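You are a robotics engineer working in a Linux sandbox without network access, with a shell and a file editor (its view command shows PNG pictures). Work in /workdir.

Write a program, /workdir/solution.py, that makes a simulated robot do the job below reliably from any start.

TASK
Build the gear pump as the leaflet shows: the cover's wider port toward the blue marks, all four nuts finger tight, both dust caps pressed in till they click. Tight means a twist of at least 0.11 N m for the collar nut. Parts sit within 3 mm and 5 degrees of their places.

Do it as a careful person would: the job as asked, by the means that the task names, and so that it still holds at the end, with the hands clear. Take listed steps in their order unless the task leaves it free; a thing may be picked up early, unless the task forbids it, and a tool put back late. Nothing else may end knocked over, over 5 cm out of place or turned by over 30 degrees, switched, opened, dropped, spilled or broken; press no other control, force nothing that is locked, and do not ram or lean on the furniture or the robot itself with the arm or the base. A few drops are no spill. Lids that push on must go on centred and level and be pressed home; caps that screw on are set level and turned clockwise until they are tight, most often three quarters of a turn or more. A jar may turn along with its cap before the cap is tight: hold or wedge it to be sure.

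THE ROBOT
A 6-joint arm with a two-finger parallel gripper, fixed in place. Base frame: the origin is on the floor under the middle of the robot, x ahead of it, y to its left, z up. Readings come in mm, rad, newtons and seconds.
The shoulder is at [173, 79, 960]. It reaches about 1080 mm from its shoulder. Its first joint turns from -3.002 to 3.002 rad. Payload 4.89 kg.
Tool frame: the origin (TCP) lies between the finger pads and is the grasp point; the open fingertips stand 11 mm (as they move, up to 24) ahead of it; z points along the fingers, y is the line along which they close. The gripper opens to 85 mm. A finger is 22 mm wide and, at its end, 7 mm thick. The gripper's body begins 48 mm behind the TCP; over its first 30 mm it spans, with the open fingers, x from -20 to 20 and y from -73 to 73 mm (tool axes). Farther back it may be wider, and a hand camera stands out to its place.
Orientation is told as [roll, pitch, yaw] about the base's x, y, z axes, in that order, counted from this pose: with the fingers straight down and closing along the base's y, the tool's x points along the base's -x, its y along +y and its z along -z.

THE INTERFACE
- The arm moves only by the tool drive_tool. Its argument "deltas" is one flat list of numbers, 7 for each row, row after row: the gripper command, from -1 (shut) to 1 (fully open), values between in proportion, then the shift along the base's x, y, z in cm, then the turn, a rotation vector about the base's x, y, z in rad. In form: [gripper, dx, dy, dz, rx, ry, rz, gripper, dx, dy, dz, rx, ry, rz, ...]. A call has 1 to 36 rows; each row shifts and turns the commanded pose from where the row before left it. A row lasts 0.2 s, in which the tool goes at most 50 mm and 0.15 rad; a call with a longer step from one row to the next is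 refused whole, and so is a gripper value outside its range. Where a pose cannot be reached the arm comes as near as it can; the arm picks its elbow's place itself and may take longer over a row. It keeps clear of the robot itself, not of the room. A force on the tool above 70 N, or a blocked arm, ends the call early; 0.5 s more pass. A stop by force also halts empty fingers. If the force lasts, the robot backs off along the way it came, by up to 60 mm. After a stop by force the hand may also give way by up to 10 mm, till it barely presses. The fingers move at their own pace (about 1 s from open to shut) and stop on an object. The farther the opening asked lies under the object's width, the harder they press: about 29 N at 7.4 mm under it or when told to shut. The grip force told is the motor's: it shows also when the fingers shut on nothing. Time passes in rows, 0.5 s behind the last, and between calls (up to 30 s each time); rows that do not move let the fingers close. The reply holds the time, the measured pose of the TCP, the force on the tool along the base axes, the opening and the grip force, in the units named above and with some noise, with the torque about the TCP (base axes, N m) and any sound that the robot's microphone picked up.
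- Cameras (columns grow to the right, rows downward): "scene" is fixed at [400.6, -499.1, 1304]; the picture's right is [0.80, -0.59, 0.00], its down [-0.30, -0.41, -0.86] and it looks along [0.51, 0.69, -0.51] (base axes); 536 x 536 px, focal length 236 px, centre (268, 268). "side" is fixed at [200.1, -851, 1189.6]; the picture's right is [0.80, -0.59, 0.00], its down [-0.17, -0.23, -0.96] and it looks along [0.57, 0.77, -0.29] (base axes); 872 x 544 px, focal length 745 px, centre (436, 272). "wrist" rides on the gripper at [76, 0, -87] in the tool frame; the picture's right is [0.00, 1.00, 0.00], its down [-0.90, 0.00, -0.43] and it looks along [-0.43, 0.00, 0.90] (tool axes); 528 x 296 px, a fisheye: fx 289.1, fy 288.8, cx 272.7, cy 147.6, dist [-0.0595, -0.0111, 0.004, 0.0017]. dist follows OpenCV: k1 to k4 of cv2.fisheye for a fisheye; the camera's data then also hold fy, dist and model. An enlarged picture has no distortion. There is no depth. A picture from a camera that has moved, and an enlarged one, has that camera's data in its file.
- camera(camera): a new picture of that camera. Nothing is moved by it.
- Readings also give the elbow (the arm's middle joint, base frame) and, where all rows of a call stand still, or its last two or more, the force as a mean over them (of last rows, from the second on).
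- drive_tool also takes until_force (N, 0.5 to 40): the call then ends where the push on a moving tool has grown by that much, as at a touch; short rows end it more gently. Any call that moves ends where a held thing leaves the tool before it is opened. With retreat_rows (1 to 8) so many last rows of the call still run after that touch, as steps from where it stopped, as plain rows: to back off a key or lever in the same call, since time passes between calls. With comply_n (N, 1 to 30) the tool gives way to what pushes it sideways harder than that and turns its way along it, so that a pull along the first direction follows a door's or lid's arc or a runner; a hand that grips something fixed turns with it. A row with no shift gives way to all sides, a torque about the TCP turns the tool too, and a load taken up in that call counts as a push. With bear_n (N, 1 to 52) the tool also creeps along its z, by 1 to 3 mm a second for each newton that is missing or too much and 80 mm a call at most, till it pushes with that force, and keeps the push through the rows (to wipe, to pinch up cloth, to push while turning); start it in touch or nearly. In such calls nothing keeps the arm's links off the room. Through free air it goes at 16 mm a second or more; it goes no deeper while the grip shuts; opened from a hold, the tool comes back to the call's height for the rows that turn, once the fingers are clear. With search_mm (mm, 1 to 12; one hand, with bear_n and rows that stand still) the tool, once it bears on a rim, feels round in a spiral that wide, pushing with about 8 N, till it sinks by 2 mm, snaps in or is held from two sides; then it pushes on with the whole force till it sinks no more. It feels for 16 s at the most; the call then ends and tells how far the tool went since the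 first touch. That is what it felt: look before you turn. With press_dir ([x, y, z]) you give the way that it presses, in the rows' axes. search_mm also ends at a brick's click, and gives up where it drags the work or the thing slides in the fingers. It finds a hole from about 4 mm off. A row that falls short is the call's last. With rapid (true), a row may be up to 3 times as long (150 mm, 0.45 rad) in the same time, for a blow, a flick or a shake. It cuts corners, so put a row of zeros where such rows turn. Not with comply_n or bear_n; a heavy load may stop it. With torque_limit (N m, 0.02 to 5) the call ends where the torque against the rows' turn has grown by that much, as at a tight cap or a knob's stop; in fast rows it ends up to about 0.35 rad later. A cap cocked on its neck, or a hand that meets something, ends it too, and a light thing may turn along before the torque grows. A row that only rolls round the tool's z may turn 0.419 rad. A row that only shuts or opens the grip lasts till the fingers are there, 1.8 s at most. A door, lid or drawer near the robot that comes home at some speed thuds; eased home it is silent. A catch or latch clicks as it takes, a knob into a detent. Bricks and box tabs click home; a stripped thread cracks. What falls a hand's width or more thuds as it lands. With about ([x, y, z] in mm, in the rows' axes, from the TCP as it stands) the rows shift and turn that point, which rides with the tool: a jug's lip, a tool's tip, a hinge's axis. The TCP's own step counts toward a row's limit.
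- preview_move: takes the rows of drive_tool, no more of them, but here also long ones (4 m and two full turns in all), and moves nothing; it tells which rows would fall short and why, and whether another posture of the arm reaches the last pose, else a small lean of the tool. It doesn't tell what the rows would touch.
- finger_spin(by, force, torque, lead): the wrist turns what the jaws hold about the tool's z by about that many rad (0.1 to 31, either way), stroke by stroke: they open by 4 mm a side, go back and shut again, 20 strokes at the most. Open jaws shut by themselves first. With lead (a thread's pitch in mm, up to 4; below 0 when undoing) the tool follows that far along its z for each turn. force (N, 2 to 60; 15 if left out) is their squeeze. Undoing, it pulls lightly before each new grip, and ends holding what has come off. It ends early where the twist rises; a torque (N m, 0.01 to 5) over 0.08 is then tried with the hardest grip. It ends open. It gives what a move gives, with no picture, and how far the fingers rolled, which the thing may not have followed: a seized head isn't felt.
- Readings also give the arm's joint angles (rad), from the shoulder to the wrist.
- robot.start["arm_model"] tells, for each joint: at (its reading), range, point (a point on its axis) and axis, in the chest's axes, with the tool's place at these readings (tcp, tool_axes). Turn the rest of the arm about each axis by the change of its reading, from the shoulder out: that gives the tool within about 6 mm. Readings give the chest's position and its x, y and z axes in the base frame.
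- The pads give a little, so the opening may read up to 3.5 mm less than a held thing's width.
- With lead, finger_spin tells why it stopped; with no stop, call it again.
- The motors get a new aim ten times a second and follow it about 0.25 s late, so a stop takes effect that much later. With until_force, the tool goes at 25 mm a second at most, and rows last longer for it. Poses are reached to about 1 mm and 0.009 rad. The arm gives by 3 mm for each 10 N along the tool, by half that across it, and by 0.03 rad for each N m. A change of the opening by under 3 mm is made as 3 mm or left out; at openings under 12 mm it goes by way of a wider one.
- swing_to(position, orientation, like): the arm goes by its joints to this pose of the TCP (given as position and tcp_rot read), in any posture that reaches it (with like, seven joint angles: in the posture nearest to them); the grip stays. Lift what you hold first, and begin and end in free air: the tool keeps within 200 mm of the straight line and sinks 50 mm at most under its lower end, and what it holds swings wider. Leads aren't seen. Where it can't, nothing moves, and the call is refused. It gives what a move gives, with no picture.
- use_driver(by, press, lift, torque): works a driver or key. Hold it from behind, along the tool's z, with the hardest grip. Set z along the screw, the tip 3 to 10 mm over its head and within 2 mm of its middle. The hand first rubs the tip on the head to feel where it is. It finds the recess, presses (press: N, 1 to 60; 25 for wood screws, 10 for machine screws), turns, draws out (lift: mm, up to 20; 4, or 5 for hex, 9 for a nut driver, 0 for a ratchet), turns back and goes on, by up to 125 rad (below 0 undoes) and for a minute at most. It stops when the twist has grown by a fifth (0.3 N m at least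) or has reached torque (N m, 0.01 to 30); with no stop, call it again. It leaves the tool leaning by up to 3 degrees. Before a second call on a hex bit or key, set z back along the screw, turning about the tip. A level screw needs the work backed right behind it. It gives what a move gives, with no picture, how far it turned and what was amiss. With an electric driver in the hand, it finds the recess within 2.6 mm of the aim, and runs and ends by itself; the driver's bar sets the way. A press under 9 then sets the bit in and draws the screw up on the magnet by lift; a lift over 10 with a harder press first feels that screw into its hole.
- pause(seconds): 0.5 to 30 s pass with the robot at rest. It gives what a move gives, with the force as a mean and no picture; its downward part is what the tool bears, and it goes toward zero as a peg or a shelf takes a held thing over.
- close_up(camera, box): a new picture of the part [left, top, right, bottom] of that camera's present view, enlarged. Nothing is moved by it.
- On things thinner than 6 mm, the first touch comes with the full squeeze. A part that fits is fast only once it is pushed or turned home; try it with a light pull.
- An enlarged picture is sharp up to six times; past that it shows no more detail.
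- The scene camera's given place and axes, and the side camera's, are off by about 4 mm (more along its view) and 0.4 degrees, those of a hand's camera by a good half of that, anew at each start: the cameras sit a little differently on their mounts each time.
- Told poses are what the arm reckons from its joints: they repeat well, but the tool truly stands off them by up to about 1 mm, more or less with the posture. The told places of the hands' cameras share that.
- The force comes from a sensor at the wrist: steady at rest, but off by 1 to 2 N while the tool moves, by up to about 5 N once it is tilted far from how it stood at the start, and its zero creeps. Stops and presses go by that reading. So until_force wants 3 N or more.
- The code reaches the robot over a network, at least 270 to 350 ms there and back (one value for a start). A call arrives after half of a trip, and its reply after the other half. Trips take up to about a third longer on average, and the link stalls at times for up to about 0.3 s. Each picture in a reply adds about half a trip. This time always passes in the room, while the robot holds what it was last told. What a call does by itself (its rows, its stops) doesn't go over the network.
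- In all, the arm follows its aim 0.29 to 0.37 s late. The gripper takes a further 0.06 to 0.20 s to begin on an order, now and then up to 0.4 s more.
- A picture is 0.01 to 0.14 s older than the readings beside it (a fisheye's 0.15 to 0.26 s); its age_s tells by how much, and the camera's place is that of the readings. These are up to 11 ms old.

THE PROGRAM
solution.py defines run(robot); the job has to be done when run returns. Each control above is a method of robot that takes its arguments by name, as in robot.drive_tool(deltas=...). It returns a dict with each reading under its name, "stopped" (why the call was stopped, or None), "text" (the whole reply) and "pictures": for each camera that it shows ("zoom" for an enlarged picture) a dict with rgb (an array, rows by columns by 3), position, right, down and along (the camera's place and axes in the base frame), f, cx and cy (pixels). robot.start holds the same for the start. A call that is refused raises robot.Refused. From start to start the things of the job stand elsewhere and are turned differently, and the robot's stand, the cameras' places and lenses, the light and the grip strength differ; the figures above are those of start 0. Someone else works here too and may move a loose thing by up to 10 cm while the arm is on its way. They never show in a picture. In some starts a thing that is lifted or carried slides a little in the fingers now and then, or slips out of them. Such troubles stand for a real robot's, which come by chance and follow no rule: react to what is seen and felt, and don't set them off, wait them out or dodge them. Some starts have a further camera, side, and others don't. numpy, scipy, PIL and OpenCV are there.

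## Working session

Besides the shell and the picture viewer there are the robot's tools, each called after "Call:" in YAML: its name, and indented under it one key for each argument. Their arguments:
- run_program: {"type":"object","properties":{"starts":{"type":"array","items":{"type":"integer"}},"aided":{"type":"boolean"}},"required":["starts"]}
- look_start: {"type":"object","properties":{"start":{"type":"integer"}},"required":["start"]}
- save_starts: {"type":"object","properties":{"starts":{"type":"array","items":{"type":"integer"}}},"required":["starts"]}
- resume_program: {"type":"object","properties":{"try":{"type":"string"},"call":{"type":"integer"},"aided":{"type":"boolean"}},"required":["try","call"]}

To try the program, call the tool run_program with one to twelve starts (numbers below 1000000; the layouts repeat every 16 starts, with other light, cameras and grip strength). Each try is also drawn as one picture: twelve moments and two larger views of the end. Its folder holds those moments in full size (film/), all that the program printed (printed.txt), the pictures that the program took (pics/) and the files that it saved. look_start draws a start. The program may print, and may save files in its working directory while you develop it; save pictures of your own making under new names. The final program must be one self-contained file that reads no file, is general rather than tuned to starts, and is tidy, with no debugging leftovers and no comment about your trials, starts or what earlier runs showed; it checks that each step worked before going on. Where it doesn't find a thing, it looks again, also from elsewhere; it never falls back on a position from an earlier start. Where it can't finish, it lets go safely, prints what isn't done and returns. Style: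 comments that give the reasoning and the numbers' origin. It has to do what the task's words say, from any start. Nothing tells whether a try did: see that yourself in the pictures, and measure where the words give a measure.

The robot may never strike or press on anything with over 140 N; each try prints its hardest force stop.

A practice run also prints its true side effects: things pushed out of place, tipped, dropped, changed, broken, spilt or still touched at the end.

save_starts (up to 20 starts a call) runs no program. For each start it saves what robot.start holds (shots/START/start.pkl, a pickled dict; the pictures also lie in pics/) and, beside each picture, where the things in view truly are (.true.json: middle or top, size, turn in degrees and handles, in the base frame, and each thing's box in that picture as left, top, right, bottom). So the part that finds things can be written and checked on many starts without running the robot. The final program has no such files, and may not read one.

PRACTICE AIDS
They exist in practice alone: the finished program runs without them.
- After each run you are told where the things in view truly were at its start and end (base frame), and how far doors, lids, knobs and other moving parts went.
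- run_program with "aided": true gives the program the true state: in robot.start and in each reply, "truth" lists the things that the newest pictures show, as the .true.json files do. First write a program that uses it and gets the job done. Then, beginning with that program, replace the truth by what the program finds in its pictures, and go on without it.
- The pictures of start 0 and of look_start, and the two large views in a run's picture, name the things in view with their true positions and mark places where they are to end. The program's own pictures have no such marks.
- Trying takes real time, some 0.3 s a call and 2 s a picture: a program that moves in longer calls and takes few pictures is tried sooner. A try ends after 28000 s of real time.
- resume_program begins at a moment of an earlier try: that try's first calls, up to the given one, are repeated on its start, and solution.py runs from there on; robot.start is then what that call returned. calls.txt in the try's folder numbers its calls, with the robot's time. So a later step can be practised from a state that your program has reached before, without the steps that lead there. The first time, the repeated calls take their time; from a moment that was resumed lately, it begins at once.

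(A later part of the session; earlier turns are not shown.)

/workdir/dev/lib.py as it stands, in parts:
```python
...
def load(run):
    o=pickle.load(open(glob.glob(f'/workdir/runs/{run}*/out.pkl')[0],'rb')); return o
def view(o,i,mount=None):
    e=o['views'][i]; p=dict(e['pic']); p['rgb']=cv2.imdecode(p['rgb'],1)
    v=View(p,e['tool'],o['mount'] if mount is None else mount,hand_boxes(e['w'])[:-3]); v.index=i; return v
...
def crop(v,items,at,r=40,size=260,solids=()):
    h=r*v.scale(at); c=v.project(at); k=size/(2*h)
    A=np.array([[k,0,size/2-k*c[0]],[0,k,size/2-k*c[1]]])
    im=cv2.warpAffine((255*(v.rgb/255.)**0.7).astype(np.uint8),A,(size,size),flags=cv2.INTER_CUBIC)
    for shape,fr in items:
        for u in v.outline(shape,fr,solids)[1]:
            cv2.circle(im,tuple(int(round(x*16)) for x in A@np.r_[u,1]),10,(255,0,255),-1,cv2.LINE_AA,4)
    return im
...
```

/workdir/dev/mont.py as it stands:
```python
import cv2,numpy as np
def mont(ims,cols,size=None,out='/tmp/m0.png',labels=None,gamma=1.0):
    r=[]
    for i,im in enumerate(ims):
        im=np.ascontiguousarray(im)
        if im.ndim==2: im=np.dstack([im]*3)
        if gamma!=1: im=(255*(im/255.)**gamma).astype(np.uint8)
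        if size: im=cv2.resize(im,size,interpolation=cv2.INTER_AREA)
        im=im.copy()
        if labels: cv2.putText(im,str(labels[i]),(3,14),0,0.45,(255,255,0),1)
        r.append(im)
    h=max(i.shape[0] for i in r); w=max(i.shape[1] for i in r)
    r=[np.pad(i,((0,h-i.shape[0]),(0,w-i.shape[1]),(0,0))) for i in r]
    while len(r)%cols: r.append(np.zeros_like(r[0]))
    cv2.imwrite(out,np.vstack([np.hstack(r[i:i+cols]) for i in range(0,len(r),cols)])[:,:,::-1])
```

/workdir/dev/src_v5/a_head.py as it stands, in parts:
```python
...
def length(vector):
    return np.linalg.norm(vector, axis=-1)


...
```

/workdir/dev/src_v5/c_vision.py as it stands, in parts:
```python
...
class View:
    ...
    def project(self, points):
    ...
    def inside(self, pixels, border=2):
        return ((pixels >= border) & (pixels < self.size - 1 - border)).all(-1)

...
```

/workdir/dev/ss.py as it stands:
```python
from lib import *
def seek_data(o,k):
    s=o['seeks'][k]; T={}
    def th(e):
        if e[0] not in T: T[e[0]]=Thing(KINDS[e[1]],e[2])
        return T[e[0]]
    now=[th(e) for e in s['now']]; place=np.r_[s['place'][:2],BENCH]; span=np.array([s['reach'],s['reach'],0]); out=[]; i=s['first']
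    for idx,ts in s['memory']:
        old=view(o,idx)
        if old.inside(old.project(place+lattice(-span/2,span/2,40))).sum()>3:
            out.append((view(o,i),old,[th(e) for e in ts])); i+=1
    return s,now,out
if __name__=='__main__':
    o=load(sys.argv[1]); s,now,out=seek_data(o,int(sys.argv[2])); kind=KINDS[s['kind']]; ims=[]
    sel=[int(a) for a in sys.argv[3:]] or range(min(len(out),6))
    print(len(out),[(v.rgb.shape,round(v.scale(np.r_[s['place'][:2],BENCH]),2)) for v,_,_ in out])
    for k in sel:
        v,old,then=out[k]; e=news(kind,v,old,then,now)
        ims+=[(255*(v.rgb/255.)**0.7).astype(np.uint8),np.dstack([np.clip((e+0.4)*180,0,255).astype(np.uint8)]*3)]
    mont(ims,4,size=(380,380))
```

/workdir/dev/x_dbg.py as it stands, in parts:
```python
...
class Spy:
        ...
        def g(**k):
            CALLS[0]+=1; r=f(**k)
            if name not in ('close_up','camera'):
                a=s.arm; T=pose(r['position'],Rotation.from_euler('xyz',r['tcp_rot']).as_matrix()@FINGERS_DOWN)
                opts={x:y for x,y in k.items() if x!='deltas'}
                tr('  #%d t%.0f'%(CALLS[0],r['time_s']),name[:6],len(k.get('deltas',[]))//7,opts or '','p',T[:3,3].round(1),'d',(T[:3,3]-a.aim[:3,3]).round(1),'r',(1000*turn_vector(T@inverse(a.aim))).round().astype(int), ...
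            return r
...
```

```bash
cd /workdir && cat src/i_build.py src/z_run.py
```

```text
# ------------------------------------------------------------------------------------- the pump

# The leaflet's steps: the part, and the place of its foot in the pump's frame (a cap's in the cover's).
STEPS = [(PIN, DOWEL, 0, -14.2), (PIN, -DOWEL, 0, -14.2), (DRIVE, BORE, 0, -32.7), (IDLER, -BORE, 0, -12.7),
         (THICK, 0, 0, 0), (CENTRE, 0, 0, 20), (NARROW, BORE, 0, 30), (NARROW, -BORE, 0, 30), (THIN, 0, 0, 30),
         (COVER, 0, 0, 40), *[(NUT, x, y, 63.7) for x, y in STUDS],
         (BLUE_CAP, WIDE_PORT, 0, 15.2), (RED_CAP, NARROW_PORT, 0, 15.2)]
# How far over its seat a part rests until it is screwed or pressed home.
PERCH = {NUT: 7.5, BLUE_CAP: 1.7, RED_CAP: 1.7}
PITCH = 1.25  # of the M8 studs
TIGHT = 0.2  # N m: the 0.11 asked for, with room for the sensor's drift and the thread's own drag


def sits(thing, seat, rise):
    """Whether the thing is seen on its seat or up to `rise` over it, to within 2 mm."""
    return thing.support > 0.55 and -2 < thing.frame[2, 3] - seat[2, 3] < rise + 2


class Builder(Handler):
    """Follows the leaflet, and finds its way back to it after a trouble."""

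    @property
    def cover(self):
        return next(thing for thing in self.built if thing.kind is COVER)

    def wanted(self):
        kinds = [step[0] for step in STEPS[len(self.built):]]
        return {step[0]: kinds.count(step[0]) for step in STEPS}

    def locate(self, kind, seat):
        """The loose part of that kind nearest to its seat, as it is seen from close by."""
        for thing in sorted(self.loose, key=lambda t: (t.kind is not kind, length(t.middle - seat[:3, 3]))):
            if thing.kind in alike(kind):
                thing = self.look(thing)
                if thing.kind is kind:
                    return thing
        raise Missing(f"no {kind.name} is to be seen")

    def seat(self, kind, place):
        """Where the part is to sit; a gear so turned that it meshes with its mate."""
        yaw = 0.0
        if kind in CAPS:
            return self.cover.frame @ pose(place)
        if kind is NARROW:  # taken across its teeth, each of the pair turns the hand by a quarter of a tooth
            yaw = TOOTH / 4
        if kind is IDLER or (kind is NARROW and self.built[-1].kind is NARROW):
            yaw = TOOTH / 2 - heading((inverse(self.fixture.frame) @ self.built[-1].frame)[:3, 0])
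        return self.fixture.frame @ pose(place, turn(Z * yaw))

    def on_seat(self, kind, seat, views, heights):
        """The part as it best fits the pictures at one of these heights over its seat, at any turn."""
        turns = (0,) if kind in PLATES else yaws(kind, "standing", 1.6)
        spread = [0.3, 0.3, 1.5, 0.01, 0.01, 0.005 if kind in PLATES else 0.08 * bool(kind.period)]
        found = [fit(kind.shape, seat @ pose(Z * height, turn(Z * yaw)), views, spread, self.solids())
                 for height in heights for yaw in turns]
        frame, support = max(found, key=lambda item: item[1])
        return Thing(kind, frame, support=support)

    def confirm(self, kind, seat, heights):
        """The part, which the hand has just left, as it is seen on the pump."""
        views = [self.arm.picture(carry(seat, kind.shape.middle), kind.shape.radius + 10)]
        thing = self.on_seat(kind, seat, views, heights)
        if not sits(thing, seat, max(heights)):  # a single picture may take a shift for a rise
            thing = self.on_seat(kind, seat, views + [self.view_of(Thing(kind, seat), views[0])], heights)
        if not sits(thing, seat, max(heights)):
            raise Trouble(f"the {kind.name} is not seen on its seat", thing)
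        return thing

    def over_studs(self, seat):
        """How far over its seat a part hangs before it is lowered."""
        return self.fixture.top + 12 - seat[2, 3]

    def insert(self, target):
        """Lower the held part onto its seat, or as far as it goes unscrewed and unpressed."""
        arm, kind = self.arm, self.held.kind
        rest = shifted(target, Z * PERCH.get(kind, 0))

        def short():
            if (arm.tool @ self.held.frame)[2, 3] > rest[2, 3] + 1.5:
                self.check_held()  # it may only have slid
            return (arm.tool @ self.held.frame)[2, 3] - rest[2, 3] > 2

        self.bring(target, self.over_studs(target))
        self.lower(rest[:3, 3] - Z * 2.5, 5 if kind in PERCH else 10)
        if short() and kind.period == TOOTH:  # its teeth may stand on its mate's
            for angle in (0.16, -0.16, 0):
                turned = nudged(rest, np.r_[0, 0, 0, Z * angle], rest[:3, 3]) @ inverse(self.held.frame)
                arm.go(shifted(turned, Z * (arm.tool[2, 3] - turned[2, 3])), swing=0.04, rest=2, bear_n=6)
        if short():  # feel round for the hole
            arm.go(arm.aim, rest=2, bear_n=14, search_mm=3)
        if short():
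            raise Trouble(f"the {kind.name} does not go down to its seat")

    def place(self, kind, seat):
        """Fetch the part, by way of a free spot if it cannot be built in as it lies, and set it in."""
        for _ in range(6):
            thing, rise = self.locate(kind, seat), max(self.over_studs(seat), 35)
            plan = thing.rest == "standing" and self.plan(thing, upright_grips(kind), likes(kind, seat), rise)
            if plan and self.sticks():
                self.take(plan)
                self.insert(plan.target)
                if kind is NUT:  # start the thread while the fingers still hold the nut level
                    self.turn_nut(8)
                else:
                    self.let_go(35)
                return self.confirm(kind, plan.target, np.arange(PERCH.get(kind, 0), -1, -2.5))
            self.shift(thing)
        raise Trouble(f"the {kind.name} does not come to stand where it can be taken")

    def turn_nut(self, *angles):
        """Turn the nut between the fingers clockwise by each angle, and leave it.  True once it is tight."""
        arm = self.arm
        tight = any(arm.spin(by=angle, lead=PITCH, torque=TIGHT) for angle in angles)
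        self.let_go(35)
        # The strokes may have left the wrist near its end stop.
        arm.go(arm.aim @ pose(axes=turn(-Z * arm.reply["joint angles"][6] / 2)))
        return tight

    def screw_down(self, nut, seat):
        """Turn a nut that is on its stud until it is tight on the cover."""
        for _ in range(4):
            seen = inverse(seat) @ nut.frame
            nut.frame = seat @ pose(Z * seen[2, 3], turn(Z * heading(seen[:3, 0])))
            plan = self.plan(nut, upright_grips(NUT), likes(NUT, nut.frame), 0)
            if not plan:
                raise Trouble("the hand does not get at a nut on its stud")
            self.reach_round(nut, plan.source, plan.grip, 4)
            # The thread takes six turns, and a call ends after a minute, in which it makes under three.
            tight = self.turn_nut(31, 31, 31)
            nut = self.confirm(NUT, seat, (0, 2.5, 5, 7.5))
            if tight and nut.frame[2, 3] < seat[2, 3] + 1.5:
                return nut
        raise Trouble("a nut does not come down tight on the cover")

    def press_home(self, cap, seat):
        """Press on a cap with the shut fingers until it clicks."""
        arm, tips = self.arm, pose(Z * fingertip(0))
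        top = carry(seat, Z * cap.shape.height)
        self.travel(pose(top + Z * (15 + tips[2, 3]), hand_axes(heading(arm.aim[:3, 1]) - np.pi / 2)), opening=0)
        arm.heard.clear()
        free = arm.force[2]
        # The arm gives about 0.5 mm to the newton.  Push fits take 45 N at the most.
        for push in range(2, 34, 2):
            self.move(self.aimed(tips, top - Z * push), stride=3, rest=2)
            if arm.heard or arm.force[2] - free > 50:
                break
        self.move(shifted(arm.aim, -Z * 2), rest=2)
        left = (arm.tool @ tips)[2, 3] - top[2]
        self.move(self.aimed(tips, top + Z * 35), stride=10, rest=1)
        # With no click under 50 N, it is home only if it clicked as it was set in.
        if not arm.heard and left > 0.7:
            raise Trouble(f"the {cap.kind.name} does not click; it stands {left:.1f} mm proud")
        return self.confirm(cap.kind, seat, (0,))

    def take_stock(self, kind, seat, troubles):
        """Look for what is missing after a trouble.  Returns the part if it has come to rest on its seat."""
        def missing(kind):
            return sum(thing.kind is kind for thing in self.loose) < self.wanted()[kind]

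        lost = self.get_clear() or troubles[-1].thing
        if troubles[-1].thing in self.loose:
            self.loose.remove(troubles[-1].thing)
        place = lost.middle if lost else self.arm.tool[:3, 3]
        if length((place - seat[:3, 3])[:2]) < 60:
            guess = Thing(kind, seat)
            first = self.view_of(guess)
            thing = self.on_seat(kind, seat, [first, self.view_of(guess, first)], np.arange(0, 16, 2.5))
            if sits(thing, seat, PERCH.get(kind, 0)):
                return thing
        if len(troubles) % 4 == 0:  # more than that one part may be off
            self.survey(self.wanted())
        if lost and missing(lost.kind) and self.seek(lost.kind, place, 170):
            return None
        if missing(kind) and not self.seek(kind, self.fixture.middle, 600):
            self.survey(self.wanted())
        return None

    def prepare(self, kind):
        """Look the pump over whenever its top has changed."""
        if self.built and self.built[-1].kind in PLATES:
            self.remember_pump()
        if kind is BLUE_CAP:  # the ports go with the cover, which has 0.7 mm of play on the studs
            self.cover.frame = fit(COVER.shape, self.seat(COVER, 40 * Z), self.remember_pump(),
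                                   [0.7, 0.7, 0, 0, 0, 0.01], self.solids(self.cover))[0]

    def do_step(self, kind, place, troubles):
        """One step of the leaflet; after a trouble with it, first take stock."""
        self.setbacks = len(troubles)
        if not troubles:
            self.prepare(kind)
        seat = self.seat(kind, place)
        thing = (troubles and self.take_stock(kind, seat, troubles)) or self.place(kind, seat)
        if kind is NUT:
            thing = self.screw_down(thing, seat)
        if kind in CAPS:
            thing = self.press_home(thing, seat)
        self.built.append(thing)

    def persist(self, job, name):
        """Try a job until it is done, telling it its troubles so far.  Four vain searches are enough."""
        troubles = []
        while len(troubles) < 14 and sum(isinstance(trouble, Missing) for trouble in troubles) < 4:
            try:
                return job(troubles)
            # A picture that shows too little may also leave a fit with nothing to work on.
            except (Trouble, self.robot.Refused, ValueError, IndexError, cv2.error) as error:
                troubles.append(error if isinstance(error, Trouble) else Trouble(repr(error)))
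                print(f"Trouble with the {name}: {troubles[-1]}.")
        raise troubles[-1]

    def build(self):
        self.persist(lambda _: self.survey(self.wanted()), "first survey")
        for kind, *place in STEPS:
            self.persist(functools.partial(self.do_step, kind, place), kind.name)

    def retire(self):
        """End with empty fingers, well over everything."""
        try:
            self.get_clear()
        except Trouble:
            self.arm.go(self.arm.aim, opening=self.arm.opening + 7, rest=2)
        self.arm.go(*self.within_reach([shifted(self.arm.aim, Z * max(0, BENCH + 260 - self.arm.aim[2, 3]))]))


def run(robot):
    builder = Builder(robot)
    try:
        builder.build()
        print("The pump is built: the nuts are tight and the caps are home.")
    except (Trouble, robot.Refused) as trouble:
        left = ", ".join(step[0].name for step in STEPS[len(builder.built):])
        print(f"Stopped: {trouble}.  Not built in: {left}.")
    builder.retire()
```

```bash
cd /workdir && dev/build.sh src/z_run.py && ls runs | tail -12 && cat dev/tv.sh && cat dev/lib.py && cat runs/028_start16/printed.txt
```

```text
built 2036 lines
027_start100
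027_start101
027_start102
027_start104
027_start110
027_start114
027_start97
027_start99
028_start16
028_start20
028_start26
028_start29
#!/bin/bash
# tv.sh RUN : short trace
grep -v '^  #' /workdir/runs/$1*/trace.txt | grep -v ' fitted ' | awk '/^SEEK/{s=1;print;next} /^SOUGHT/{s=0} !s{print}' | cut -c1-170
import sys,glob,pickle,time
import numpy as np
np.set_printoptions(suppress=True,precision=2,linewidth=170)
sys.path.insert(0,'/workdir/dev')
exec(compile(''.join(open(f).read() for f in sorted(glob.glob('/workdir/src/[a-y]_*.py'))),'sol','exec'))
from mont import mont
def told(pic): return pose(pic['position'],np.array([pic['right'],pic['down'],pic['along']]).T)
def draw(view,items,gamma=0.7,up=1,solids=()):
    im=(255*(view.rgb/255.)**gamma).astype(np.uint8)
    if up!=1: im=cv2.resize(im,None,fx=up,fy=up,interpolation=cv2.INTER_CUBIC)
    for shape,fr in items:
        for u in view.outline(shape,fr,solids)[1]:
            cv2.circle(im,tuple(int(round(x*16)) for x in (u+0.5)*up-0.5),12,(255,0,255),-1,cv2.LINE_AA,4)
    return im
import collections
ALL=collections.Counter({PIN:2,DRIVE:1,IDLER:1,THICK:1,THIN:1,CENTRE:1,COVER:1,NARROW:2,NUT:4,BLUE_CAP:1,RED_CAP:1})
NAMES={'dowel pin':PIN,'drive gear':DRIVE,'idler gear':IDLER,'thick gear housing':THICK,'thin gear housing':THIN,'centre plate':CENTRE,'pump cover':COVER,'narrow gear':NARROW,'collar nut':NUT,'inlet dust cap':BLUE_CAP,'outlet dust cap':RED_CAP}
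KINDS={k.name:k for k in [*ALL,RACK,FIXTURE]}
def load(run):
    o=pickle.load(open(glob.glob(f'/workdir/runs/{run}*/out.pkl')[0],'rb')); return o
def view(o,i,mount=None):
    e=o['views'][i]; p=dict(e['pic']); p['rgb']=cv2.imdecode(p['rgb'],1)
    v=View(p,e['tool'],o['mount'] if mount is None else mount,hand_boxes(e['w'])[:-3]); v.index=i; return v
def survey_views(o):
    r=[]
    for i,e in enumerate(o['views']):
        if e['tool'][2,3]<1110: break
        r.append(view(o,i))
    return r
def crop(v,items,at,r=40,size=260,solids=()):
    h=r*v.scale(at); c=v.project(at); k=size/(2*h)
    A=np.array([[k,0,size/2-k*c[0]],[0,k,size/2-k*c[1]]])
    im=cv2.warpAffine((255*(v.rgb/255.)**0.7).astype(np.uint8),A,(size,size),flags=cv2.INTER_CUBIC)
    for shape,fr in items:
        for u in v.outline(shape,fr,solids)[1]:
            cv2.circle(im,tuple(int(round(x*16)) for x in A@np.r_[u,1]),10,(255,0,255),-1,cv2.LINE_AA,4)
    return im
def all_truth(s):
    from truth import truth
    T={}
    for k in (s%16,s%16+16,s):
        for t in truth(k): T[(t['name'],tuple(t['centre']))]=t
    return list(T.values())
class FakeRobot:
    def __init__(s,o): s.start=o['start']
def fake_cell(o):
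    c=Cell(FakeRobot(o)); c.arm.mount=o['mount']
    c.fixture=Thing(FIXTURE,o['fixture']) if o['fixture'] is not None else None
    return c
def solids_of(f): return [Thing(KINDS[n],fr) for n,fr in f['solids']]
def show_fits(run,idx,size=330,prior=False,cols=4):
    o=load(run); ims=[];lab=[]
    for i in idx:
        f=o['fits'][i]; v=view(o,f['view'],o['views'][f['view']]['mount']); k=KINDS[f['kind']]; fr=f['prior'] if prior else f['frame']
        ims.append(crop(v,[(k.shape,fr)],carry(fr,k.shape.middle),k.shape.radius+12,size,solids_of(f))); lab.append('%d %s %s %.2f'%(i,f['who'],k.name,f['support']))
    mont(ims,min(cols,len(ims)),labels=lab)
def builder(o,st=None):
    c=Builder(FakeRobot(o)); st=st or o
    c.arm.mount=st['mount']; c.fixture=Thing(FIXTURE,st['fixture']); c.rack=Thing(RACK,st['rack']); c.clutter=st['clutter']; c.bench=st['bench']
    c.loose=[Thing(KINDS[a],*b) for a,*b in st['loose']]; c.built=[Thing(KINDS[a],*b) for a,*b in st['built']]
    return c
def bench_map(c,extra=(),box=(500,1200,-500,400),k=1.0):
    x0,x1,y0,y1=box; im=np.full((int((x1-x0)*k),int((y1-y0)*k),3),255,np.uint8)
    px=lambda p:np.round(np.c_[y1-p[:,1],x1-p[:,0]]*k).astype(np.int32)
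    yy,xx=np.mgrid[:im.shape[0],:im.shape[1]]; P=np.dstack([x1-yy/k,y1-xx/k]); ce=c.grid.cells(P); im[c.bench[ce[...,1],ce[...,0]]>0]=(215,240,215)
    for b in sorted(c.clutter+[b for t in c.solids() for b in t.blocks],key=lambda b:b[:,2].max()):
        col=cv2.applyColorMap(np.uint8([[np.clip((b[:,2].max()-740)/150*255,0,255)]]),cv2.COLORMAP_JET)[0,0][::-1].tolist()
        cv2.fillConvexPoly(im,cv2.convexHull(px(b)),col)
    for r in (900,1000): cv2.circle(im,tuple(px(c.arm.foot[None])[0].tolist()),int(r*k),(0,0,0),1)
    for p in extra:
        for u in px(p): cv2.circle(im,tuple(u.tolist()),1,(255,0,255),-1)
    return im
Trouble with the dowel pin: a move ended early: INJ.
  seek0 dowel pin False
  seek1 dowel pin False
 survey 2 missing []
Trouble with the drive gear: a move ended early: INJ.
Trouble with the idler gear: a move ended early: INJ.
Trouble with the idler gear: the idler gear is not where it was.
  seek4 idler gear ([-100.0, -0.0, -31.0], 'up 0.01', 0.48)
Trouble with the idler gear: a move ended early: stopped in row 14: the held thing left the tool; the commanded pose is now the measured one.
Trouble with the thick housing: a move ended early: INJ.
Trouble with the centre plate: a move ended early: INJ.
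  seek8 centre plate ([162.0, -24.0, -29.0], 'up 0.96', 0.59)
Trouble with the centre plate: the centre plate is not where it was.
Trouble with the narrow gear: a move ended early: INJ.
Trouble with the narrow gear: a move ended early: INJ.
  push thin housing True
Trouble with the thin housing: a move ended early: INJ.
Trouble with the cover: a move ended early: INJ.
Trouble with the cover: the cover is not where it was.
Trouble with the cover: the cover is not where it was.
Trouble with the cover: the cover is not where it was.
 survey 3 missing ['cover', 'red cap']
Trouble with the cover: the cover is not where it was.
Trouble with the cover: the cover is not where it was.
Trouble with the cover: the cover is not where it was.
Trouble with the cover: the cover is not where it was.
 survey 4 missing ['cover', 'red cap']
Trouble with the cover: the cover is not where it was.
Trouble with the cover: the cover is not where it was.
  seek24 cover ([80.0, 211.0, -18.0], 'up 0.00', 0.59)
  seek25 cover ([158.0, 113.0, -16.0], 'up 0.01', 0.58)
  push cover True
Trouble with the cover: the cover is not where it was.
  seek27 cover ([102.0, 105.0, -18.0], 'up -0.01', 0.51)
  seek28 cover ([155.0, 112.0, -16.0], 'up 0.01', 0.58)
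  push cover True
  seek29 cover ([203.0, 95.0, -16.0], 'up 0.01', 0.63)
Trouble with the cover: the cover did not come up: stopped in row 20: the held thing left the tool; the commanded pose is now the measured one.
 survey 5 missing ['red cap']
Trouble with the collar nut: a move ended early: INJ.
Trouble with the collar nut: the fingers closed to 6.0 mm, not on the collar nut.
Trouble with the collar nut: the fingers closed to 6.0 mm, not on the collar nut.
Trouble with the collar nut: the fingers closed to 17.2 mm, not on the collar nut.
 survey 6 missing ['red cap']
  push collar nut True
Trouble with the red cap: no red cap is to be seen.
Trouble with the red cap: IndexError('list index out of range').
Trouble with the red cap: IndexError('list index out of range').
Trouble with the red cap: IndexError('list index out of range').
 survey 7 missing ['red cap']
Trouble with the red cap: IndexError('list index out of range').
Trouble with the red cap: IndexError('list index out of range').
Trouble with the red cap: IndexError('list index out of range').
Trouble with the red cap: IndexError('list index out of range').
 survey 8 missing ['red cap']
Trouble with the red cap: IndexError('list index out of range').
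Trouble with the red cap: IndexError('list index out of range').
Trouble with the red cap: IndexError('list index out of range').
Trouble with the red cap: IndexError('list index out of range').
 survey 9 missing ['red cap']
Trouble with the red cap: IndexError('list index out of range').
Trouble with the red cap: IndexError('list index out of range').
STOPPED IndexError('list index out of range') 15
0.5/0.90 -0.4/0.89 0.2/0.86 0.9/0.84 -0.1/0.90 -0.6/0.88 0.2/0.92 -0.2/0.92 0.1/0.93 0.0/0.92 -0.2/0.99 0.3/0.98 0.1/0.99 1.0/0.98 0.0/0.91 cpu 1794
```

```bash
cd /workdir && cat runs/028_start26/printed.txt; echo ------; cat runs/028_start29/printed.txt; echo -----; cat runs/028_start20/printed.txt; cat dev/t44.py
```

```text
Trouble with the dowel pin: a move ended early: INJ.
  seek0 dowel pin ([-72.0, -7.0, -7.0], 'up 1.00', 0.36)
  seek1 dowel pin ([-447.0, 139.0, -11.0], 'up 0.90', 0.34)
Trouble with the dowel pin: the fingers closed to 0.0 mm, not on the dowel pin.
  seek2 dowel pin ([-447.0, 139.0, -12.0], 'up 0.90', 0.34)
  seek3 dowel pin ([-450.0, 141.0, -11.0], 'up 0.90', 0.36)
Trouble with the dowel pin: the fingers closed to 0.0 mm, not on the dowel pin.
  seek4 dowel pin ([-450.0, 140.0, -12.0], 'up 0.90', 0.34)
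Trouble with the dowel pin: the fingers closed to 0.0 mm, not on the dowel pin.
  seek5 dowel pin False
  seek6 dowel pin False
 survey 2 missing ['dowel pin']
Trouble with the dowel pin: no dowel pin is to be seen.
 survey 3 missing []
Trouble with the dowel pin: the camera does not get near the dowel pin.
  seek7 dowel pin False
  seek8 dowel pin ([-450.0, 141.0, -12.0], 'up -0.89', 0.32)
  push dowel pin True
Trouble with the thick housing: the thick housing is not where it was.
Trouble with the centre plate: a move ended early: INJ.
  seek12 centre plate ([135.0, 53.0, -2.0], 'up 0.01', 0.57)
  seek13 centre plate ([179.0, 73.0, -0.0], 'up -0.00', 0.54)
  seek14 centre plate ([181.0, 72.0, -3.0], 'up 0.01', 0.61)
  seek15 centre plate ([180.0, 74.0, -2.0], 'up 0.01', 0.53)
  seek16 centre plate ([180.0, 73.0, -2.0], 'up -0.01', 0.55)
  seek17 centre plate ([181.0, 74.0, -2.0], 'up 0.00', 0.56)
  seek18 centre plate ([179.0, 73.0, -2.0], 'up -0.00', 0.54)
Trouble with the centre plate: the centre plate does not come to stand where it can be taken.
  seek19 centre plate ([182.0, 73.0, -3.0], 'up 0.01', 0.57)
  seek20 centre plate ([182.0, 73.0, -3.0], 'up -0.00', 0.54)
  seek21 centre plate ([167.0, 86.0, -2.0], 'up -0.00', 0.53)
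Trouble with the centre plate: the fingers closed to 66.3 mm, not on the centre plate.
  seek22 centre plate False
  seek23 centre plate False
 survey 4 missing ['centre plate']
Trouble with the centre plate: the cover is not where it was.
 survey 5 missing []
  push centre plate True
Trouble with the narrow gear: a move ended early: INJ.
Trouble with the narrow gear: a move ended early: INJ.
  seek26 narrow gear False
  seek27 narrow gear False
 survey 6 missing ['narrow gear']
Trouble with the narrow gear: no narrow gear is to be seen.
  seek28 narrow gear False
 survey 7 missing ['narrow gear']
Trouble with the narrow gear: no narrow gear is to be seen.
  seek29 narrow gear False
 survey 8 missing ['narrow gear']
Trouble with the narrow gear: no narrow gear is to be seen.
 survey 9 missing ['narrow gear']
  seek30 narrow gear False
 survey 10 missing ['narrow gear']
Trouble with the narrow gear: no narrow gear is to be seen.
STOPPED no narrow gear is to be seen 7
0.3/0.84 0.8/0.88 0.7/0.73 0.1/0.73 -0.0/0.88 -0.2/0.80 -0.6/0.80 cpu 951
------
Trouble with the dowel pin: a move ended early: INJ.
  seek0 dowel pin ([-9.0, -12.0, 5.0], 'up -0.03', 0.38)
Trouble with the dowel pin: the dowel pin did not come up: stopped in row 3: the held thing left the tool; the commanded pose is now the measured one.
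  seek1 dowel pin ([-9.0, -12.0, 5.0], 'up -0.02', 0.39)
Trouble with the dowel pin: the fingers closed to 0.0 mm, not on the dowel pin.
  seek2 dowel pin ([-9.0, -12.0, 5.0], 'up -0.01', 0.36)
Trouble with the dowel pin: the fingers closed to 0.0 mm, not on the dowel pin.
 survey 2 missing ['dowel pin']
  seek3 dowel pin ([-9.0, -7.0, 5.0], 'up -0.04', 0.4)
Trouble with the dowel pin: the fingers closed to 0.0 mm, not on the dowel pin.
  seek4 dowel pin ([-9.0, -10.0, 5.0], 'up 0.03', 0.4)
Trouble with the dowel pin: the fingers closed to 0.0 mm, not on the dowel pin.
  seek5 dowel pin ([-9.0, -13.0, 5.0], 'up -0.01', 0.37)
  push dowel pin True
Trouble with the dowel pin: a move ended early: INJ.
  push dowel pin False
  seek8 dowel pin False
Trouble with the dowel pin: the dowel pin is not to be seen where it was left.
 survey 3 missing ['dowel pin']
Trouble with the dowel pin: the dowel pin is not where it was.
  seek10 dowel pin False
  seek11 dowel pin False
 survey 4 missing ['dowel pin']
Trouble with the dowel pin: no dowel pin is to be seen.
  seek12 dowel pin False
 survey 5 missing ['dowel pin']
Trouble with the dowel pin: the dowel pin is not where it was.
Trouble with the dowel pin: no dowel pin is to be seen.
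  seek14 dowel pin False
 survey 6 missing ['dowel pin']
Trouble with the dowel pin: no dowel pin is to be seen.
  seek15 dowel pin False
 survey 7 missing []
Trouble with the dowel pin: the dowel pin is not where it was.
  seek16 dowel pin False
  seek17 dowel pin False
 survey 8 missing ['dowel pin']
Trouble with the dowel pin: no dowel pin is to be seen.
 survey 9 missing []
Trouble with the dowel pin: the dowel pin is not where it was.
  seek18 dowel pin False
  seek19 dowel pin False
 survey 10 missing ['dowel pin']
Trouble with the dowel pin: no dowel pin is to be seen.
STOPPED no dowel pin is to be seen 1
-0.0/0.97 cpu 846
-----
Trouble with the idler gear: a move ended early: INJ.
Trouble with the idler gear: the idler gear is not where it was.
Trouble with the idler gear: the fingers closed to 50.0 mm, not on the idler gear.
Trouble with the thick housing: a move ended early: INJ.
Trouble with the thick housing: the thick housing did not come up: INJ.
Trouble with the thick housing: the thick housing is not where it was.
Trouble with the centre plate: a move ended early: INJ.
  seek6 centre plate ([113.0, 3.0, -34.0], 'up -0.98', 0.71)
Trouble with the centre plate: the centre plate did not come up: INJ.
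  seek7 centre plate ([116.0, -0.0, -33.0], 'up -0.99', 0.73)
Trouble with the narrow gear: a move ended early: INJ.
Trouble with the collar nut: the collar nut is not where it was.
BUILT
0.0/0.93 -0.1/0.91 0.3/0.86 0.3/0.84 -0.1/0.88 -0.5/0.84 0.5/0.92 0.1/0.93 0.0/0.94 0.0/0.84 0.4/0.99 -0.2/0.98 0.3/0.99 0.5/0.99 0.9/0.93 0.7/0.92 cpu 440
from lib import *
import os
# replay the first survey (with calibration pictures) offline
for run in sys.argv[1:]:
    o=load(run); s=int(run.split('start')[1]); c=Builder(FakeRobot(o)); m0=c.arm.mount
    n=len(survey_views(o)); n=n//4 if s==89 else n
    n=min(n,len([1 for i in range(n) if o['views'][i]['pic']['rgb'] is not None]))
    vs=[view(o,i,m0) for i in range(n)]
    c.overview=lambda: vs; it=iter(range(n,n+7)); c.travel=lambda *a,**k:None
    c.arm.picture=lambda *a: view(o,next(it),m0)
    if s==89:
        S=Survey(vs,c.grid); S.find({FIXTURE:1},count=1); c.fixture=S.things[0]
    t0=time.time()
    try: c.survey(ALL)
    except Exception as e: print(run,'EXC',repr(e)); continue
    T=all_truth(s)
    def err(t): return min([length(np.array(x['centre'])-t.middle) for x in T if NAMES[x['name']] is t.kind],default=0)
    have=collections.Counter(t.kind for t in c.loose if err(t)<8)
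    print(run,'t %.0f'%(time.time()-t0),'fixture %.2f'%heading(c.fixture.frame[:3,0]),'missing',[k.name for k in ALL-have],'false',[(t.kind.name,t.rest,t.middle.round(),round(t.support,2)) for t in c.loose if err(t)>=8],flush=True)
```

```bash
cd /workdir && dev/tv.sh 028_start16 | awk '/STEP 9 cover/{s=1} s' | head -120
```

```text
STEP 9 cover
 fit101 look thick housing standing s 0.70 like 0.99 at [636.9 135.5 749.7] d [3.6 0.5 0.2]
 fit102 look thin housing standing s 0.44 like 0.50 at [641.6 138.9 744.6] d [8.2 3.9 0.1]
 fit103 look centre plate standing s 0.00 like 0.00 at [641.6 138.9 744.6] d [8.2 3.9 0.1]
 fit104 look cover standing s 0.93 like 1.00 at [635.2 135.2 751.4] d [ 1.9  0.2 -0. ]
 plan cover 0.0s ('cost 0.0 gap 5.0 w 57.8 z', [0.0, 0.0, -1.0], 'swivel -1.64 1.63', 'to', [830.0, -50.0, 826.0])
 fit105 reach_round cover s 0.88 d(tool) [-0.07  0.31 -0.12] r [ 0  0 -1]
TROUBLE a move ended early: INJ
STEP 9 cover
 fit106 on_seat cover s 0.15 d [ 0.1 -0.2 -0.9] r [-4  4  0]
SEEK cover [804.9  -15.97 898.23] 170
SOUGHT15 29s ('lying', [617.0, 41.0, 784.0], 'z', [0.99, 0.15, 0.0], 0.39)
 fit107 look cover lying s 0.53 like 0.83 at [607.6  41.2 783.8] d [-9.4  0.6 -0. ]
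 plan cover 0.2s ('cost 2.0 gap 5.0 w 57.8 z', [-0.71, 0.0, -0.7], 'swivel 0.07 0.53', 'to', [704.0, 90.0, 740.0])
 fit108 reach_round cover s 0.13 d(tool) [-0.15 -0.65 -0.14] r [ 1  0 -1]
TROUBLE the cover is not where it was
STEP 9 cover
SEEK cover [607.59  41.17 783.79] 170
SOUGHT16 20s ('lying', [617.0, 41.0, 784.0], 'z', [0.99, 0.15, 0.0], 0.41)
 fit109 look cover lying s 0.49 like 0.83 at [607.6  41.4 783.9] d [-9.6  0.7 -0. ]
TROUBLE the cover is not where it was
STEP 9 cover
SEEK cover [617.24  40.64 783.89] 170
SOUGHT17 22s ('lying', [617.0, 41.0, 784.0], 'z', [0.99, 0.14, 0.0], 0.42)
 fit110 look cover lying s 0.51 like 0.83 at [607.6  41.4 783.9] d [-9.6  0.9  0. ]
 plan cover 0.1s ('cost 2.0 gap 2.5 w 57.8 z', [-0.71, -0.0, -0.7], 'swivel 0.07 1.55', 'to', [704.0, 90.0, 740.0])
 fit111 reach_round cover s 0.10 d(tool) [-0.12  0.3   0.07] r [10  0 10]
TROUBLE the cover is not where it was
STEP 9 cover
SURVEY
SURVEYED missing ['cover', 'red cap']
SEEK cover [607.63  41.41 783.85] 170
SOUGHT18 24s ('lying', [617.0, 41.0, 784.0], 'z', [0.99, 0.14, 0.0], 0.42)
 fit112 look cover lying s 0.54 like 0.83 at [607.7  41.3 783.8] d [-9.2  0.8  0. ]
 plan cover 0.4s ('cost 2.5 gap 5.0 w 57.8 z', [-0.83, -0.0, -0.56], 'swivel -3.08 1.55', 'to', [682.0, 166.0, 740.0])
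 fit113 reach_round cover s 0.06 d(tool) [-0.35 -0.41  0.24] r [-4  0 -6]
TROUBLE the cover is not where it was
STEP 9 cover
SEEK cover [607.69  41.27 783.82] 170
SOUGHT19 20s ('lying', [617.0, 41.0, 784.0], 'z', [0.99, 0.15, 0.0], 0.4)
 fit114 look cover lying s 0.54 like 0.83 at [607.6  41.2 783.9] d [-9.1  0.7  0. ]
 plan cover 0.3s ('cost 2.5 gap 5.0 w 57.8 z', [-0.83, -0.0, -0.56], 'swivel -3.07 2.07', 'to', [682.0, 166.0, 740.0])
 fit115 reach_round cover s 0.05 d(tool) [-0.38 -0.44  0.23] r [-4  0 -5]
TROUBLE the cover is not where it was
STEP 9 cover
SEEK cover [607.64  41.21 783.88] 170
SOUGHT20 21s ('lying', [617.0, 41.0, 784.0], 'z', [0.99, 0.16, 0.0], 0.4)
 fit116 look cover lying s 0.55 like 0.83 at [607.5  41.3 783.9] d [-9.3  0.4  0. ]
 plan cover 0.4s ('cost 2.5 gap 5.0 w 57.8 z', [-0.83, -0.0, -0.56], 'swivel -3.08 1.03', 'to', [752.0, 162.0, 740.0])
 plan_any cover 3.8s ('cost 0.8 gap 4.0 w 57.8 z', [0.0, -0.0, -1.0])
 fit117 reach_round cover s 0.20 d(tool) [ 0.68 -0.24  0.01] r [ 0  0 -6]
TROUBLE the cover is not where it was
STEP 9 cover
SEEK cover [607.51  41.27 783.88] 170
SOUGHT21 27s ('lying', [617.0, 41.0, 784.0], 'z', [0.99, 0.15, 0.0], 0.41)
 fit118 look cover lying s 0.52 like 0.83 at [607.5  41.1 783.9] d [-9.6  0.6 -0. ]
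 plan cover 0.5s ('cost 2.5 gap 5.0 w 57.8 z', [-0.83, -0.0, -0.56], 'swivel 0.07 1.55', 'to', [682.0, 166.0, 740.0])
 fit119 reach_round cover s 0.05 d(tool) [ 0.03  0.46 -0.03] r [-4  0 -7]
TROUBLE the cover is not where it was
STEP 9 cover
SURVEY
SURVEYED missing ['cover', 'red cap']
SEEK cover [607.46  41.13 783.86] 170
SOUGHT22 21s ('lying', [615.0, 42.0, 784.0], 'z', [0.99, 0.13, 0.0], 0.39)
 fit120 look cover lying s 0.48 like 0.83 at [605.2  40.1 783.8] d [-10.1  -2.2   0. ]
TROUBLE the cover is not where it was
STEP 9 cover
SEEK cover [615.33  42.33 783.8 ] 170
SOUGHT23 23s ('lying', [617.0, 41.0, 784.0], 'z', [0.99, 0.13, 0.0], 0.4)
 fit121 look cover lying s 0.53 like 0.83 at [607.5  41.1 783.8] d [-9.1  0.4  0. ]
 plan cover 0.1s None
 plan cover 0.5s ('cost 3.4 gap 5.0 w 23.7 z', [-0.83, -0.56, 0.0], 'swivel 1.70 -1.11', 'to', [755.0, 182.0, 784.0])
 fit122 reach_round cover s 0.01 d(tool) [ 0.15  0.03 -0.1 ] r [-4  0 -6]
TROUBLE the cover is not where it was
STEP 9 cover
SEEK cover [607.48  41.08 783.81] 170
SOUGHT24 19s ('askew', [619.0, 31.0, 768.0], 'z', [0.99, 0.15, 0.0], 0.59)
 plan_any cover 0.9s ('cost 2.2 gap 4.0 w 23.7 z', [0.05, -0.29, -0.96])
 fit123 reach_round cover s 0.95 d(tool) [-0.71 -0.88  0.2 ] r [3 0 8]
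SEEK cover [718.28 108.45 769.1 ] 170
SOUGHT25 35s ('askew', [718.0, 109.0, 770.0], 'z', [0.98, 0.22, 0.01], 0.58)
 plan_push cover 0.3s ([709.0, 170.0, 767.0], [0.0, 0.0, -1.0], [10.0, -59.0, 0.0])
SEEK cover [718.49 109.21 769.87] 170
SOUGHT26 35s ('lying', [717.0, 62.0, 784.0], 'z', [-0.98, -0.18, 0.0], 0.35)
 fit124 look cover lying s 0.52 like 0.82 at [713.6  62.7 783.9] d [-3.3  0.9  0. ]
 plan cover 0.2s ('cost 2.0 gap 5.0 w 57.8 z', [-0.71, 0.0, -0.7], 'swivel 0.06 0.00', 'to', [734.0, 236.0, 740.0])
 fit125 reach_round cover s 0.07 d(tool) [ 0.02 -0.41  0.02] r [-3  0  3]
TROUBLE the cover is not where it was
STEP 9 cover
SEEK cover [713.58  62.69 783.86] 170
SOUGHT27 38s ('askew', [726.0, 53.0, 768.0], 'z', [0.99, 0.17, -0.01], 0.51)
 plan_any cover 2.0s ('cost 2.0 gap 4.0 w 23.7 z', [-0.01, -0.0, -1.0])
 fit126 reach_round cover s 0.97 d(tool) [-1.91  0.99  0.  ] r [0 0 0]
SEEK cover [718.31 108.43 769.13] 170
SOUGHT28 30s ('askew', [720.0, 106.0, 770.0], 'z', [0.98, 0.21, 0.01], 0.58)
 plan_push cover 0.2s ([694.0, 55.0, 768.0], [0.0, 0.0, -1.0], [21.0, 56.0, 0.0])
SEEK cover [719.51 105.61 770.17] 170
SOUGHT29 27s ('askew', [736.0, 154.0, 770.0], 'z', [0.96, 0.28, 0.01], 0.63)
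 plan_any cover 1.4s ('cost 2.7 gap 4.0 w 23.7 z', [0.17, -0.54, -0.83])
 fit127 reach_round cover s 0.96 d(tool) [-0.76  0.2  -0.55] r [-2  0  4]
TROUBLE the cover did not come up: stopped in row 20: the held thing left the tool; the commanded pose is now the measured one
STEP 9 cover
SURVEY
SURVEYED missing ['red cap']
 fit128 look thick housing standing s 0.69 like 1.00 at [798.6 103.  749.9] d [1.  0.7 0.1]
 fit129 look thin housing standing s 0.53 like 0.65 at [799.7 103.9 744.8] d [ 2.1  1.6 -0. ]
 fit130 look centre plate standing s 0.00 like 0.00 at [803.6 100.7 744.8] d [ 6.  -1.6 -0. ]
 fit131 look cover standing s 0.93 like 1.00 at [797.  102.6 751.6] d [-0.6  0.2  0. ]
 plan cover 0.0s ('cost 0.0 gap 5.0 w 57.8 z', [0.0, 0.0, -1.0], 'swivel 2.31 1.63', 'to', [830.0, -50.0, 826.0])
 plan cover 0.1s ('cost 0.0 gap 5.0 w 57.8 z', [0.0, 0.0, -1.0], 'swivel 2.31 -0.52', 'to', [694.0, 190.0, 740.0])
 fit132 reach_round cover s 0.88 d(tool) [ 0.26  0.41 -0.03] r [0 0 0]
 fit133 check_held cover s 0.95 d(tool) [-0.1   0.23 -1.44] r [  0 -10   5]
 fit134 look thick housing standing s 0.68 like 1.00 at [696.2 190.8 750.2] d [2.1 0.8 0.2]
 fit135 look thin housing standing s 0.44 like 0.65 at [698.5 190.8 745. ] d [ 4.4  0.8 -0. ]
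 fit136 look centre plate standing s 0.00 like 0.00 at [697.4 191.  745. ] d [ 3.3  1.1 -0. ]
 fit137 look cover standing s 0.95 like 1.00 at [694.6 190.1 752. ] d [0.5 0.1 0.2]
 plan cover 0.2s ('cost 0.9 gap 5.0 w 57.8 z', [0.06, 0.0, -1.0], 'swivel -0.52 1.63', 'to', [830.0, -50.0, 826.0])
 plan cover 0.1s ('cost 0.0 gap 5.0 w 57.8 z', [0.0, 0.0, -1.0], 'swivel -0.52 2.09', 'to', [688.0, 70.0, 740.0])
 fit138 reach_round cover s 0.95 d(tool) [-0.13 -0.18  0.03] r [0 0 1]
 fit139 check_held cover s 0.91 d(tool) [-0.07  0.16 -0.05] r [ 0 -3  3]
```

```bash
cd /workdir && cat > dev/t50.py <<'EOF'
from lib import *
o=load(sys.argv[1]); 
# group survey views
idx=[i for i,e in enumerate(o['views']) if e['tool'][2,3]>1110]
groups=[]; 
for i in idx:
    if groups and i==groups[-1][-1]+1: groups[-1].append(i)
    else: groups.append([i])
print([(g[0],len(g),o['views'][g[0]]['call']) for g in groups])
for st in o['states'][:1]:
    for l in st['loose']: print(l[0],l[1][:3,3].round(),l[2],round(l[3],2))
print([s['call'] for s in o['states']])
EOF
python3 dev/t50.py 028_start16; grep -n -A1 '^SURVEY' runs/028_start16/trace.txt | cut -c1-100; cat dev/t27.py dev/t29.py
```

```text
[(0, 18, 2), (27, 7, 53), (35, 14, 67), (56, 22, 103), (90, 8, 180), (113, 10, 237), (132, 6, 273), (146, 8, 309), (163, 7, 355), (185, 10, 411), (213, 10, 477), (234, 7, 524), (247, 7, 550), (269, 10, 606), (295, 8, 668), (318, 5, 725), (326, 10, 747), (357, 10, 819), (379, 6, 861), (387, 6, 876), (397, 24, 895), (424, 6, 940), (433, 6, 958), (442, 6, 975), (451, 28, 992), (481, 6, 1040), (491, 6, 1059), (499, 8, 1081), (515, 8, 1116), (533, 9, 1151), (553, 8, 1196), (569, 8, 1231), (586, 18, 1268), (636, 10, 1422), (661, 7, 1482), (675, 7, 1514), (689, 22, 1546), (712, 7, 1587), (752, 14, 1723), (778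, 14, 1770), (804, 14, 1817), (830, 32, 1864), (874, 14, 1938), (900, 14, 1985), (926, 14, 2032), (952, 36, 2079), (1000, 14, 2159), (1026, 14, 2206), (1052, 14, 2253), (1078, 32, 2300), (1122, 14, 2374)]
idler gear [ 879. -324.  766.] standing 0.73
dowel pin [ 876. -374.  745.] standing 0.59
dowel pin [ 872. -416.  745.] standing 0.61
thin housing [968. 206. 740.] standing 0.95
centre plate [745. 217. 740.] standing 0.94
cover [636. 136. 740.] standing 0.82
thick housing [692.  -1. 740.] standing 0.72
drive gear [889.  -2. 740.] standing 0.74
collar nut [ 667. -295.  740.] standing 0.89
collar nut [832.  99. 740.] standing 0.84
blue cap [759. -82. 740.] standing 0.81
collar nut [ 935. -455.  740.] standing 0.81
collar nut [ 851. -186.  740.] standing 0.79
narrow gear [ 777. -178.  740.] standing 0.78
narrow gear [ 921. -200.  740.] standing 0.73
red cap [ 943. -122.  750.] lying 0.69
[41, 149, 164, 221, 395, 455, 584, 656, 716, 797, 1336, 1381, 1406, 1647, 1686, 1716]
1:SURVEY
2-  #1 t2 drive_ 7  p [ 485.9   -0.4 1133. ] d [-0.4  0.5  0.1] r [ 0 -2  0] F [0.  0.2 0.3] T [-0.0
--
18:SURVEYED missing []
19-STEP 0 dowel pin
--
58:SURVEY
59-  #102 t282 drive_ 23  p [ 469.8 -127.7 1127.9] d [ 0.3  0.1 -0.1] r [ 2 -1  1] F [0.  0.1 0.1] T
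--
70:SURVEYED missing []
71-  #135 t370 drive_ 35  p [ 880.  -383.6  871.5] d [ 0.1  0.  -0.4] r [1 3 2] F [-0.3  0.8  0.5] T
--
719:SURVEY
720-  #894 t2718 drive_ 18  p [ 489.7   -1.2 1128.2] d [ 0.7 -0.   0.1] r [5 0 0] F [-1.6  2.  -0.5]
--
729:SURVEYED missing ['cover', 'red cap']
730-SEEK cover [607.63  41.41 783.85] 170
--
793:SURVEY
794-  #991 t3053 drive_ 16  p [ 469.9  125.5 1128.2] d [-0.2 -0.1  0.1] r [2 1 4] F [-1.3  1.9  0. ]
--
805:SURVEYED missing ['cover', 'red cap']
806-SEEK cover [607.46  41.13 783.86] 170
--
976:SURVEY
977-  #1267 t3928 drive_ 27  p [ 489.    -0.8 1127.2] d [ 0.   0.4 -0.9] r [-2  2  0] F [-2.1  2.2  
--
986:SURVEYED missing ['red cap']
987-  #1294 t3999 drive_ 30  p [800.3 102.1 869.8] d [ 0.4  0.6 -0.1] r [-4 -1  0] F [-2.1  2.5  0.2
--
1235:SURVEY
1236-  #1545 t4965 drive_ 31  p [ 470.5  126.2 1128.2] d [0.4 0.6 0.1] r [2 1 4] F [-2.1  3.5 -0.6] 
--
1247:SURVEYED missing ['red cap']
1248-  #1578 t5045 drive_ 36  p [832.5 186.  828.9] d [ 0.3  0.2 -0.2] r [ 1  4 -2] F [-2.2  3.3  0.
--
1469:SURVEY
1470-  #1863 t6100 drive_ 19  p [ 488.5   -1.3 1127.5] d [-0.5 -0.1 -0.6] r [-2  4  2] F [-2.3  3.3 
--
1479:SURVEYED missing ['red cap']
1480-SEEK red cap [830.26 -49.66 801.19] 600
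--
1580:SURVEY
1581-  #2078 t6720 drive_ 19  p [ 469.3 -127.6 1128.1] d [-0.2  0.3  0. ] r [ 1 -4 -2] F [-2.4  3.3 
--
1592:SURVEYED missing ['red cap']
1593-SEEK red cap [830.26 -49.66 801.19] 600
--
1693:SURVEY
1694-  #2299 t7349 drive_ 19  p [ 489.    -1.1 1127.7] d [ 0.   0.  -0.4] r [-4  0  2] F [-1.7  3.3 
--
1703:SURVEYED missing ['red cap']
1704-SEEK red cap [830.26 -49.66 801.19] 600
# offline hunt: t27 RUN:idx,idx ...
from ss import *
ims=[];lab=[]
for a in sys.argv[1:]:
    run,idx=a.split(':'); o=load(run)
    for k in map(int,idx.split(',')):
        s,now,out=seek_data(o,k); kind=KINDS[s['kind']]; t0=time.time()
        h=Hunt(kind,now)
        for v,old,then in out: h.compare(v,old,then)
        place=np.r_[s['place'][:2],BENCH]; places=place+np.array([s['reach'],s['reach'],0])*RANDOM.uniform(-1,1,(400,1000,3)); places[...,2]+=(DECK+STUD_TOP+15)*RANDOM.random((400,1000))**2
        t1=time.time(); g=h.guesses; G=[]
        h.guesses=lambda p:(G.extend(g(p)),G.append(time.time()),G[:-1])[-1]
        t=h.find(places); g0=Thing(kind,G[0]); f=lambda t:h.fills(t.middle[None],t.frame[None,:3,:3])[0]
        print(run[-2:],k,kind.name[:6],len(out),'t %.0f %.0f %.0f'%(t1-t0,G[-1]-t1,time.time()-G[-1]),'guess',g0.middle.round(),'%.2f'%f(g0),'->',t.rest,t.middle.round(1),t.frame[:3,2].round(2),'fill %.2f e %.2f s %.2f'%(f(t),t.edges,t.support),flush=True)
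        vs=best_views(t,h.views,now,2,True) or h.views
        for v in vs[:2]: ims.append(crop(v,[(t.shape,t.frame)],t.middle,t.shape.radius+14,250,now)); lab.append('%s %d %s %.2f'%(run[-2:],k,t.rest,t.support))
mont(ims,6,labels=lab)
from ss import *
def show(c,t):
    t0=time.time(); p,rest=c.plan_shift(t); print(t.kind.name,t.rest,t.middle.round(),'r %.0f'%length((t.middle-c.arm.foot)[:2]),'shift',p and (rest,p.grip.frame[:3,2],p.grip.cost),'%.1fs'%(time.time()-t0))
    t0=time.time(); p=c.plan_any(t); print('   any',p and (round(p.grip.width,1),p.gap,(t.frame@p.grip.frame)[:3,2],carry(t.frame@p.grip.frame,Z*fingertip(p.grip.width))-t.middle,round(p.grip.cost,1)),'%.1fs'%(time.time()-t0))
    t0=time.time(); p=c.plan_push(t); print('   push',p and (carry(p[0],Z*fingertip(0))-t.middle,p[0][:3,2],(p[1]-p[0])[:3,3]),'%.1fs'%(time.time()-t0),flush=True)
if __name__=='__main__':
  for a in sys.argv[1:]:
    run,idx=a.split(':'); o=load(run)
    for k in map(int,idx.split(',')):
        s,now,out=seek_data(o,k); kind=KINDS[s['kind']]; h=Hunt(kind,now)
        for v,old,then in out: h.compare(v,old,then)
        place=np.r_[s['place'][:2],BENCH]; places=place+np.array([s['reach'],s['reach'],0])*RANDOM.uniform(-1,1,(400,1000,3)); places[...,2]+=(DECK+STUD_TOP+15)*RANDOM.random((400,1000))**2
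        t=h.find(places); c=builder(o,s['state']); c.loose.append(t); print(run[-2:],k,'%.2f'%t.support,end=' '); show(c,t)
```

```bash
cd /workdir && cat dev/ss.py; cat > dev/t51.py <<'EOF'
from lib import *
o=load('028_start16')
ims=[];lab=[]
for first in (0,397,689,830):
    vs=[view(o,i) for i in range(first,first+18) if o['views'][i]['tool'][2,3]>1110]
    at=np.array([960,-120,750.])
    vs=sorted([v for v in vs if v.inside(v.project(at),10)],key=lambda v:length(v.eye-at))[:4]
    for v in vs: ims.append(crop(v,[],at,70,250)); lab.append(str(v.index))
mont(ims,4,labels=lab)
EOF
python3 dev/t51.py
```

```text
from lib import *
def seek_data(o,k):
    s=o['seeks'][k]; T={}
    def th(e):
        if e[0] not in T: T[e[0]]=Thing(KINDS[e[1]],e[2])
        return T[e[0]]
    now=[th(e) for e in s['now']]; place=np.r_[s['place'][:2],BENCH]; span=np.array([s['reach'],s['reach'],0]); out=[]; i=s['first']
    for idx,ts in s['memory']:
        old=view(o,idx)
        if old.inside(old.project(place+lattice(-span/2,span/2,40))).sum()>3:
            out.append((view(o,i),old,[th(e) for e in ts])); i+=1
    return s,now,out
if __name__=='__main__':
    o=load(sys.argv[1]); s,now,out=seek_data(o,int(sys.argv[2])); kind=KINDS[s['kind']]; ims=[]
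    sel=[int(a) for a in sys.argv[3:]] or range(min(len(out),6))
    print(len(out),[(v.rgb.shape,round(v.scale(np.r_[s['place'][:2],BENCH]),2)) for v,_,_ in out])
    for k in sel:
        v,old,then=out[k]; e=news(kind,v,old,then,now)
        ims+=[(255*(v.rgb/255.)**0.7).astype(np.uint8),np.dstack([np.clip((e+0.4)*180,0,255).astype(np.uint8)]*3)]
    mont(ims,4,size=(380,380))
```

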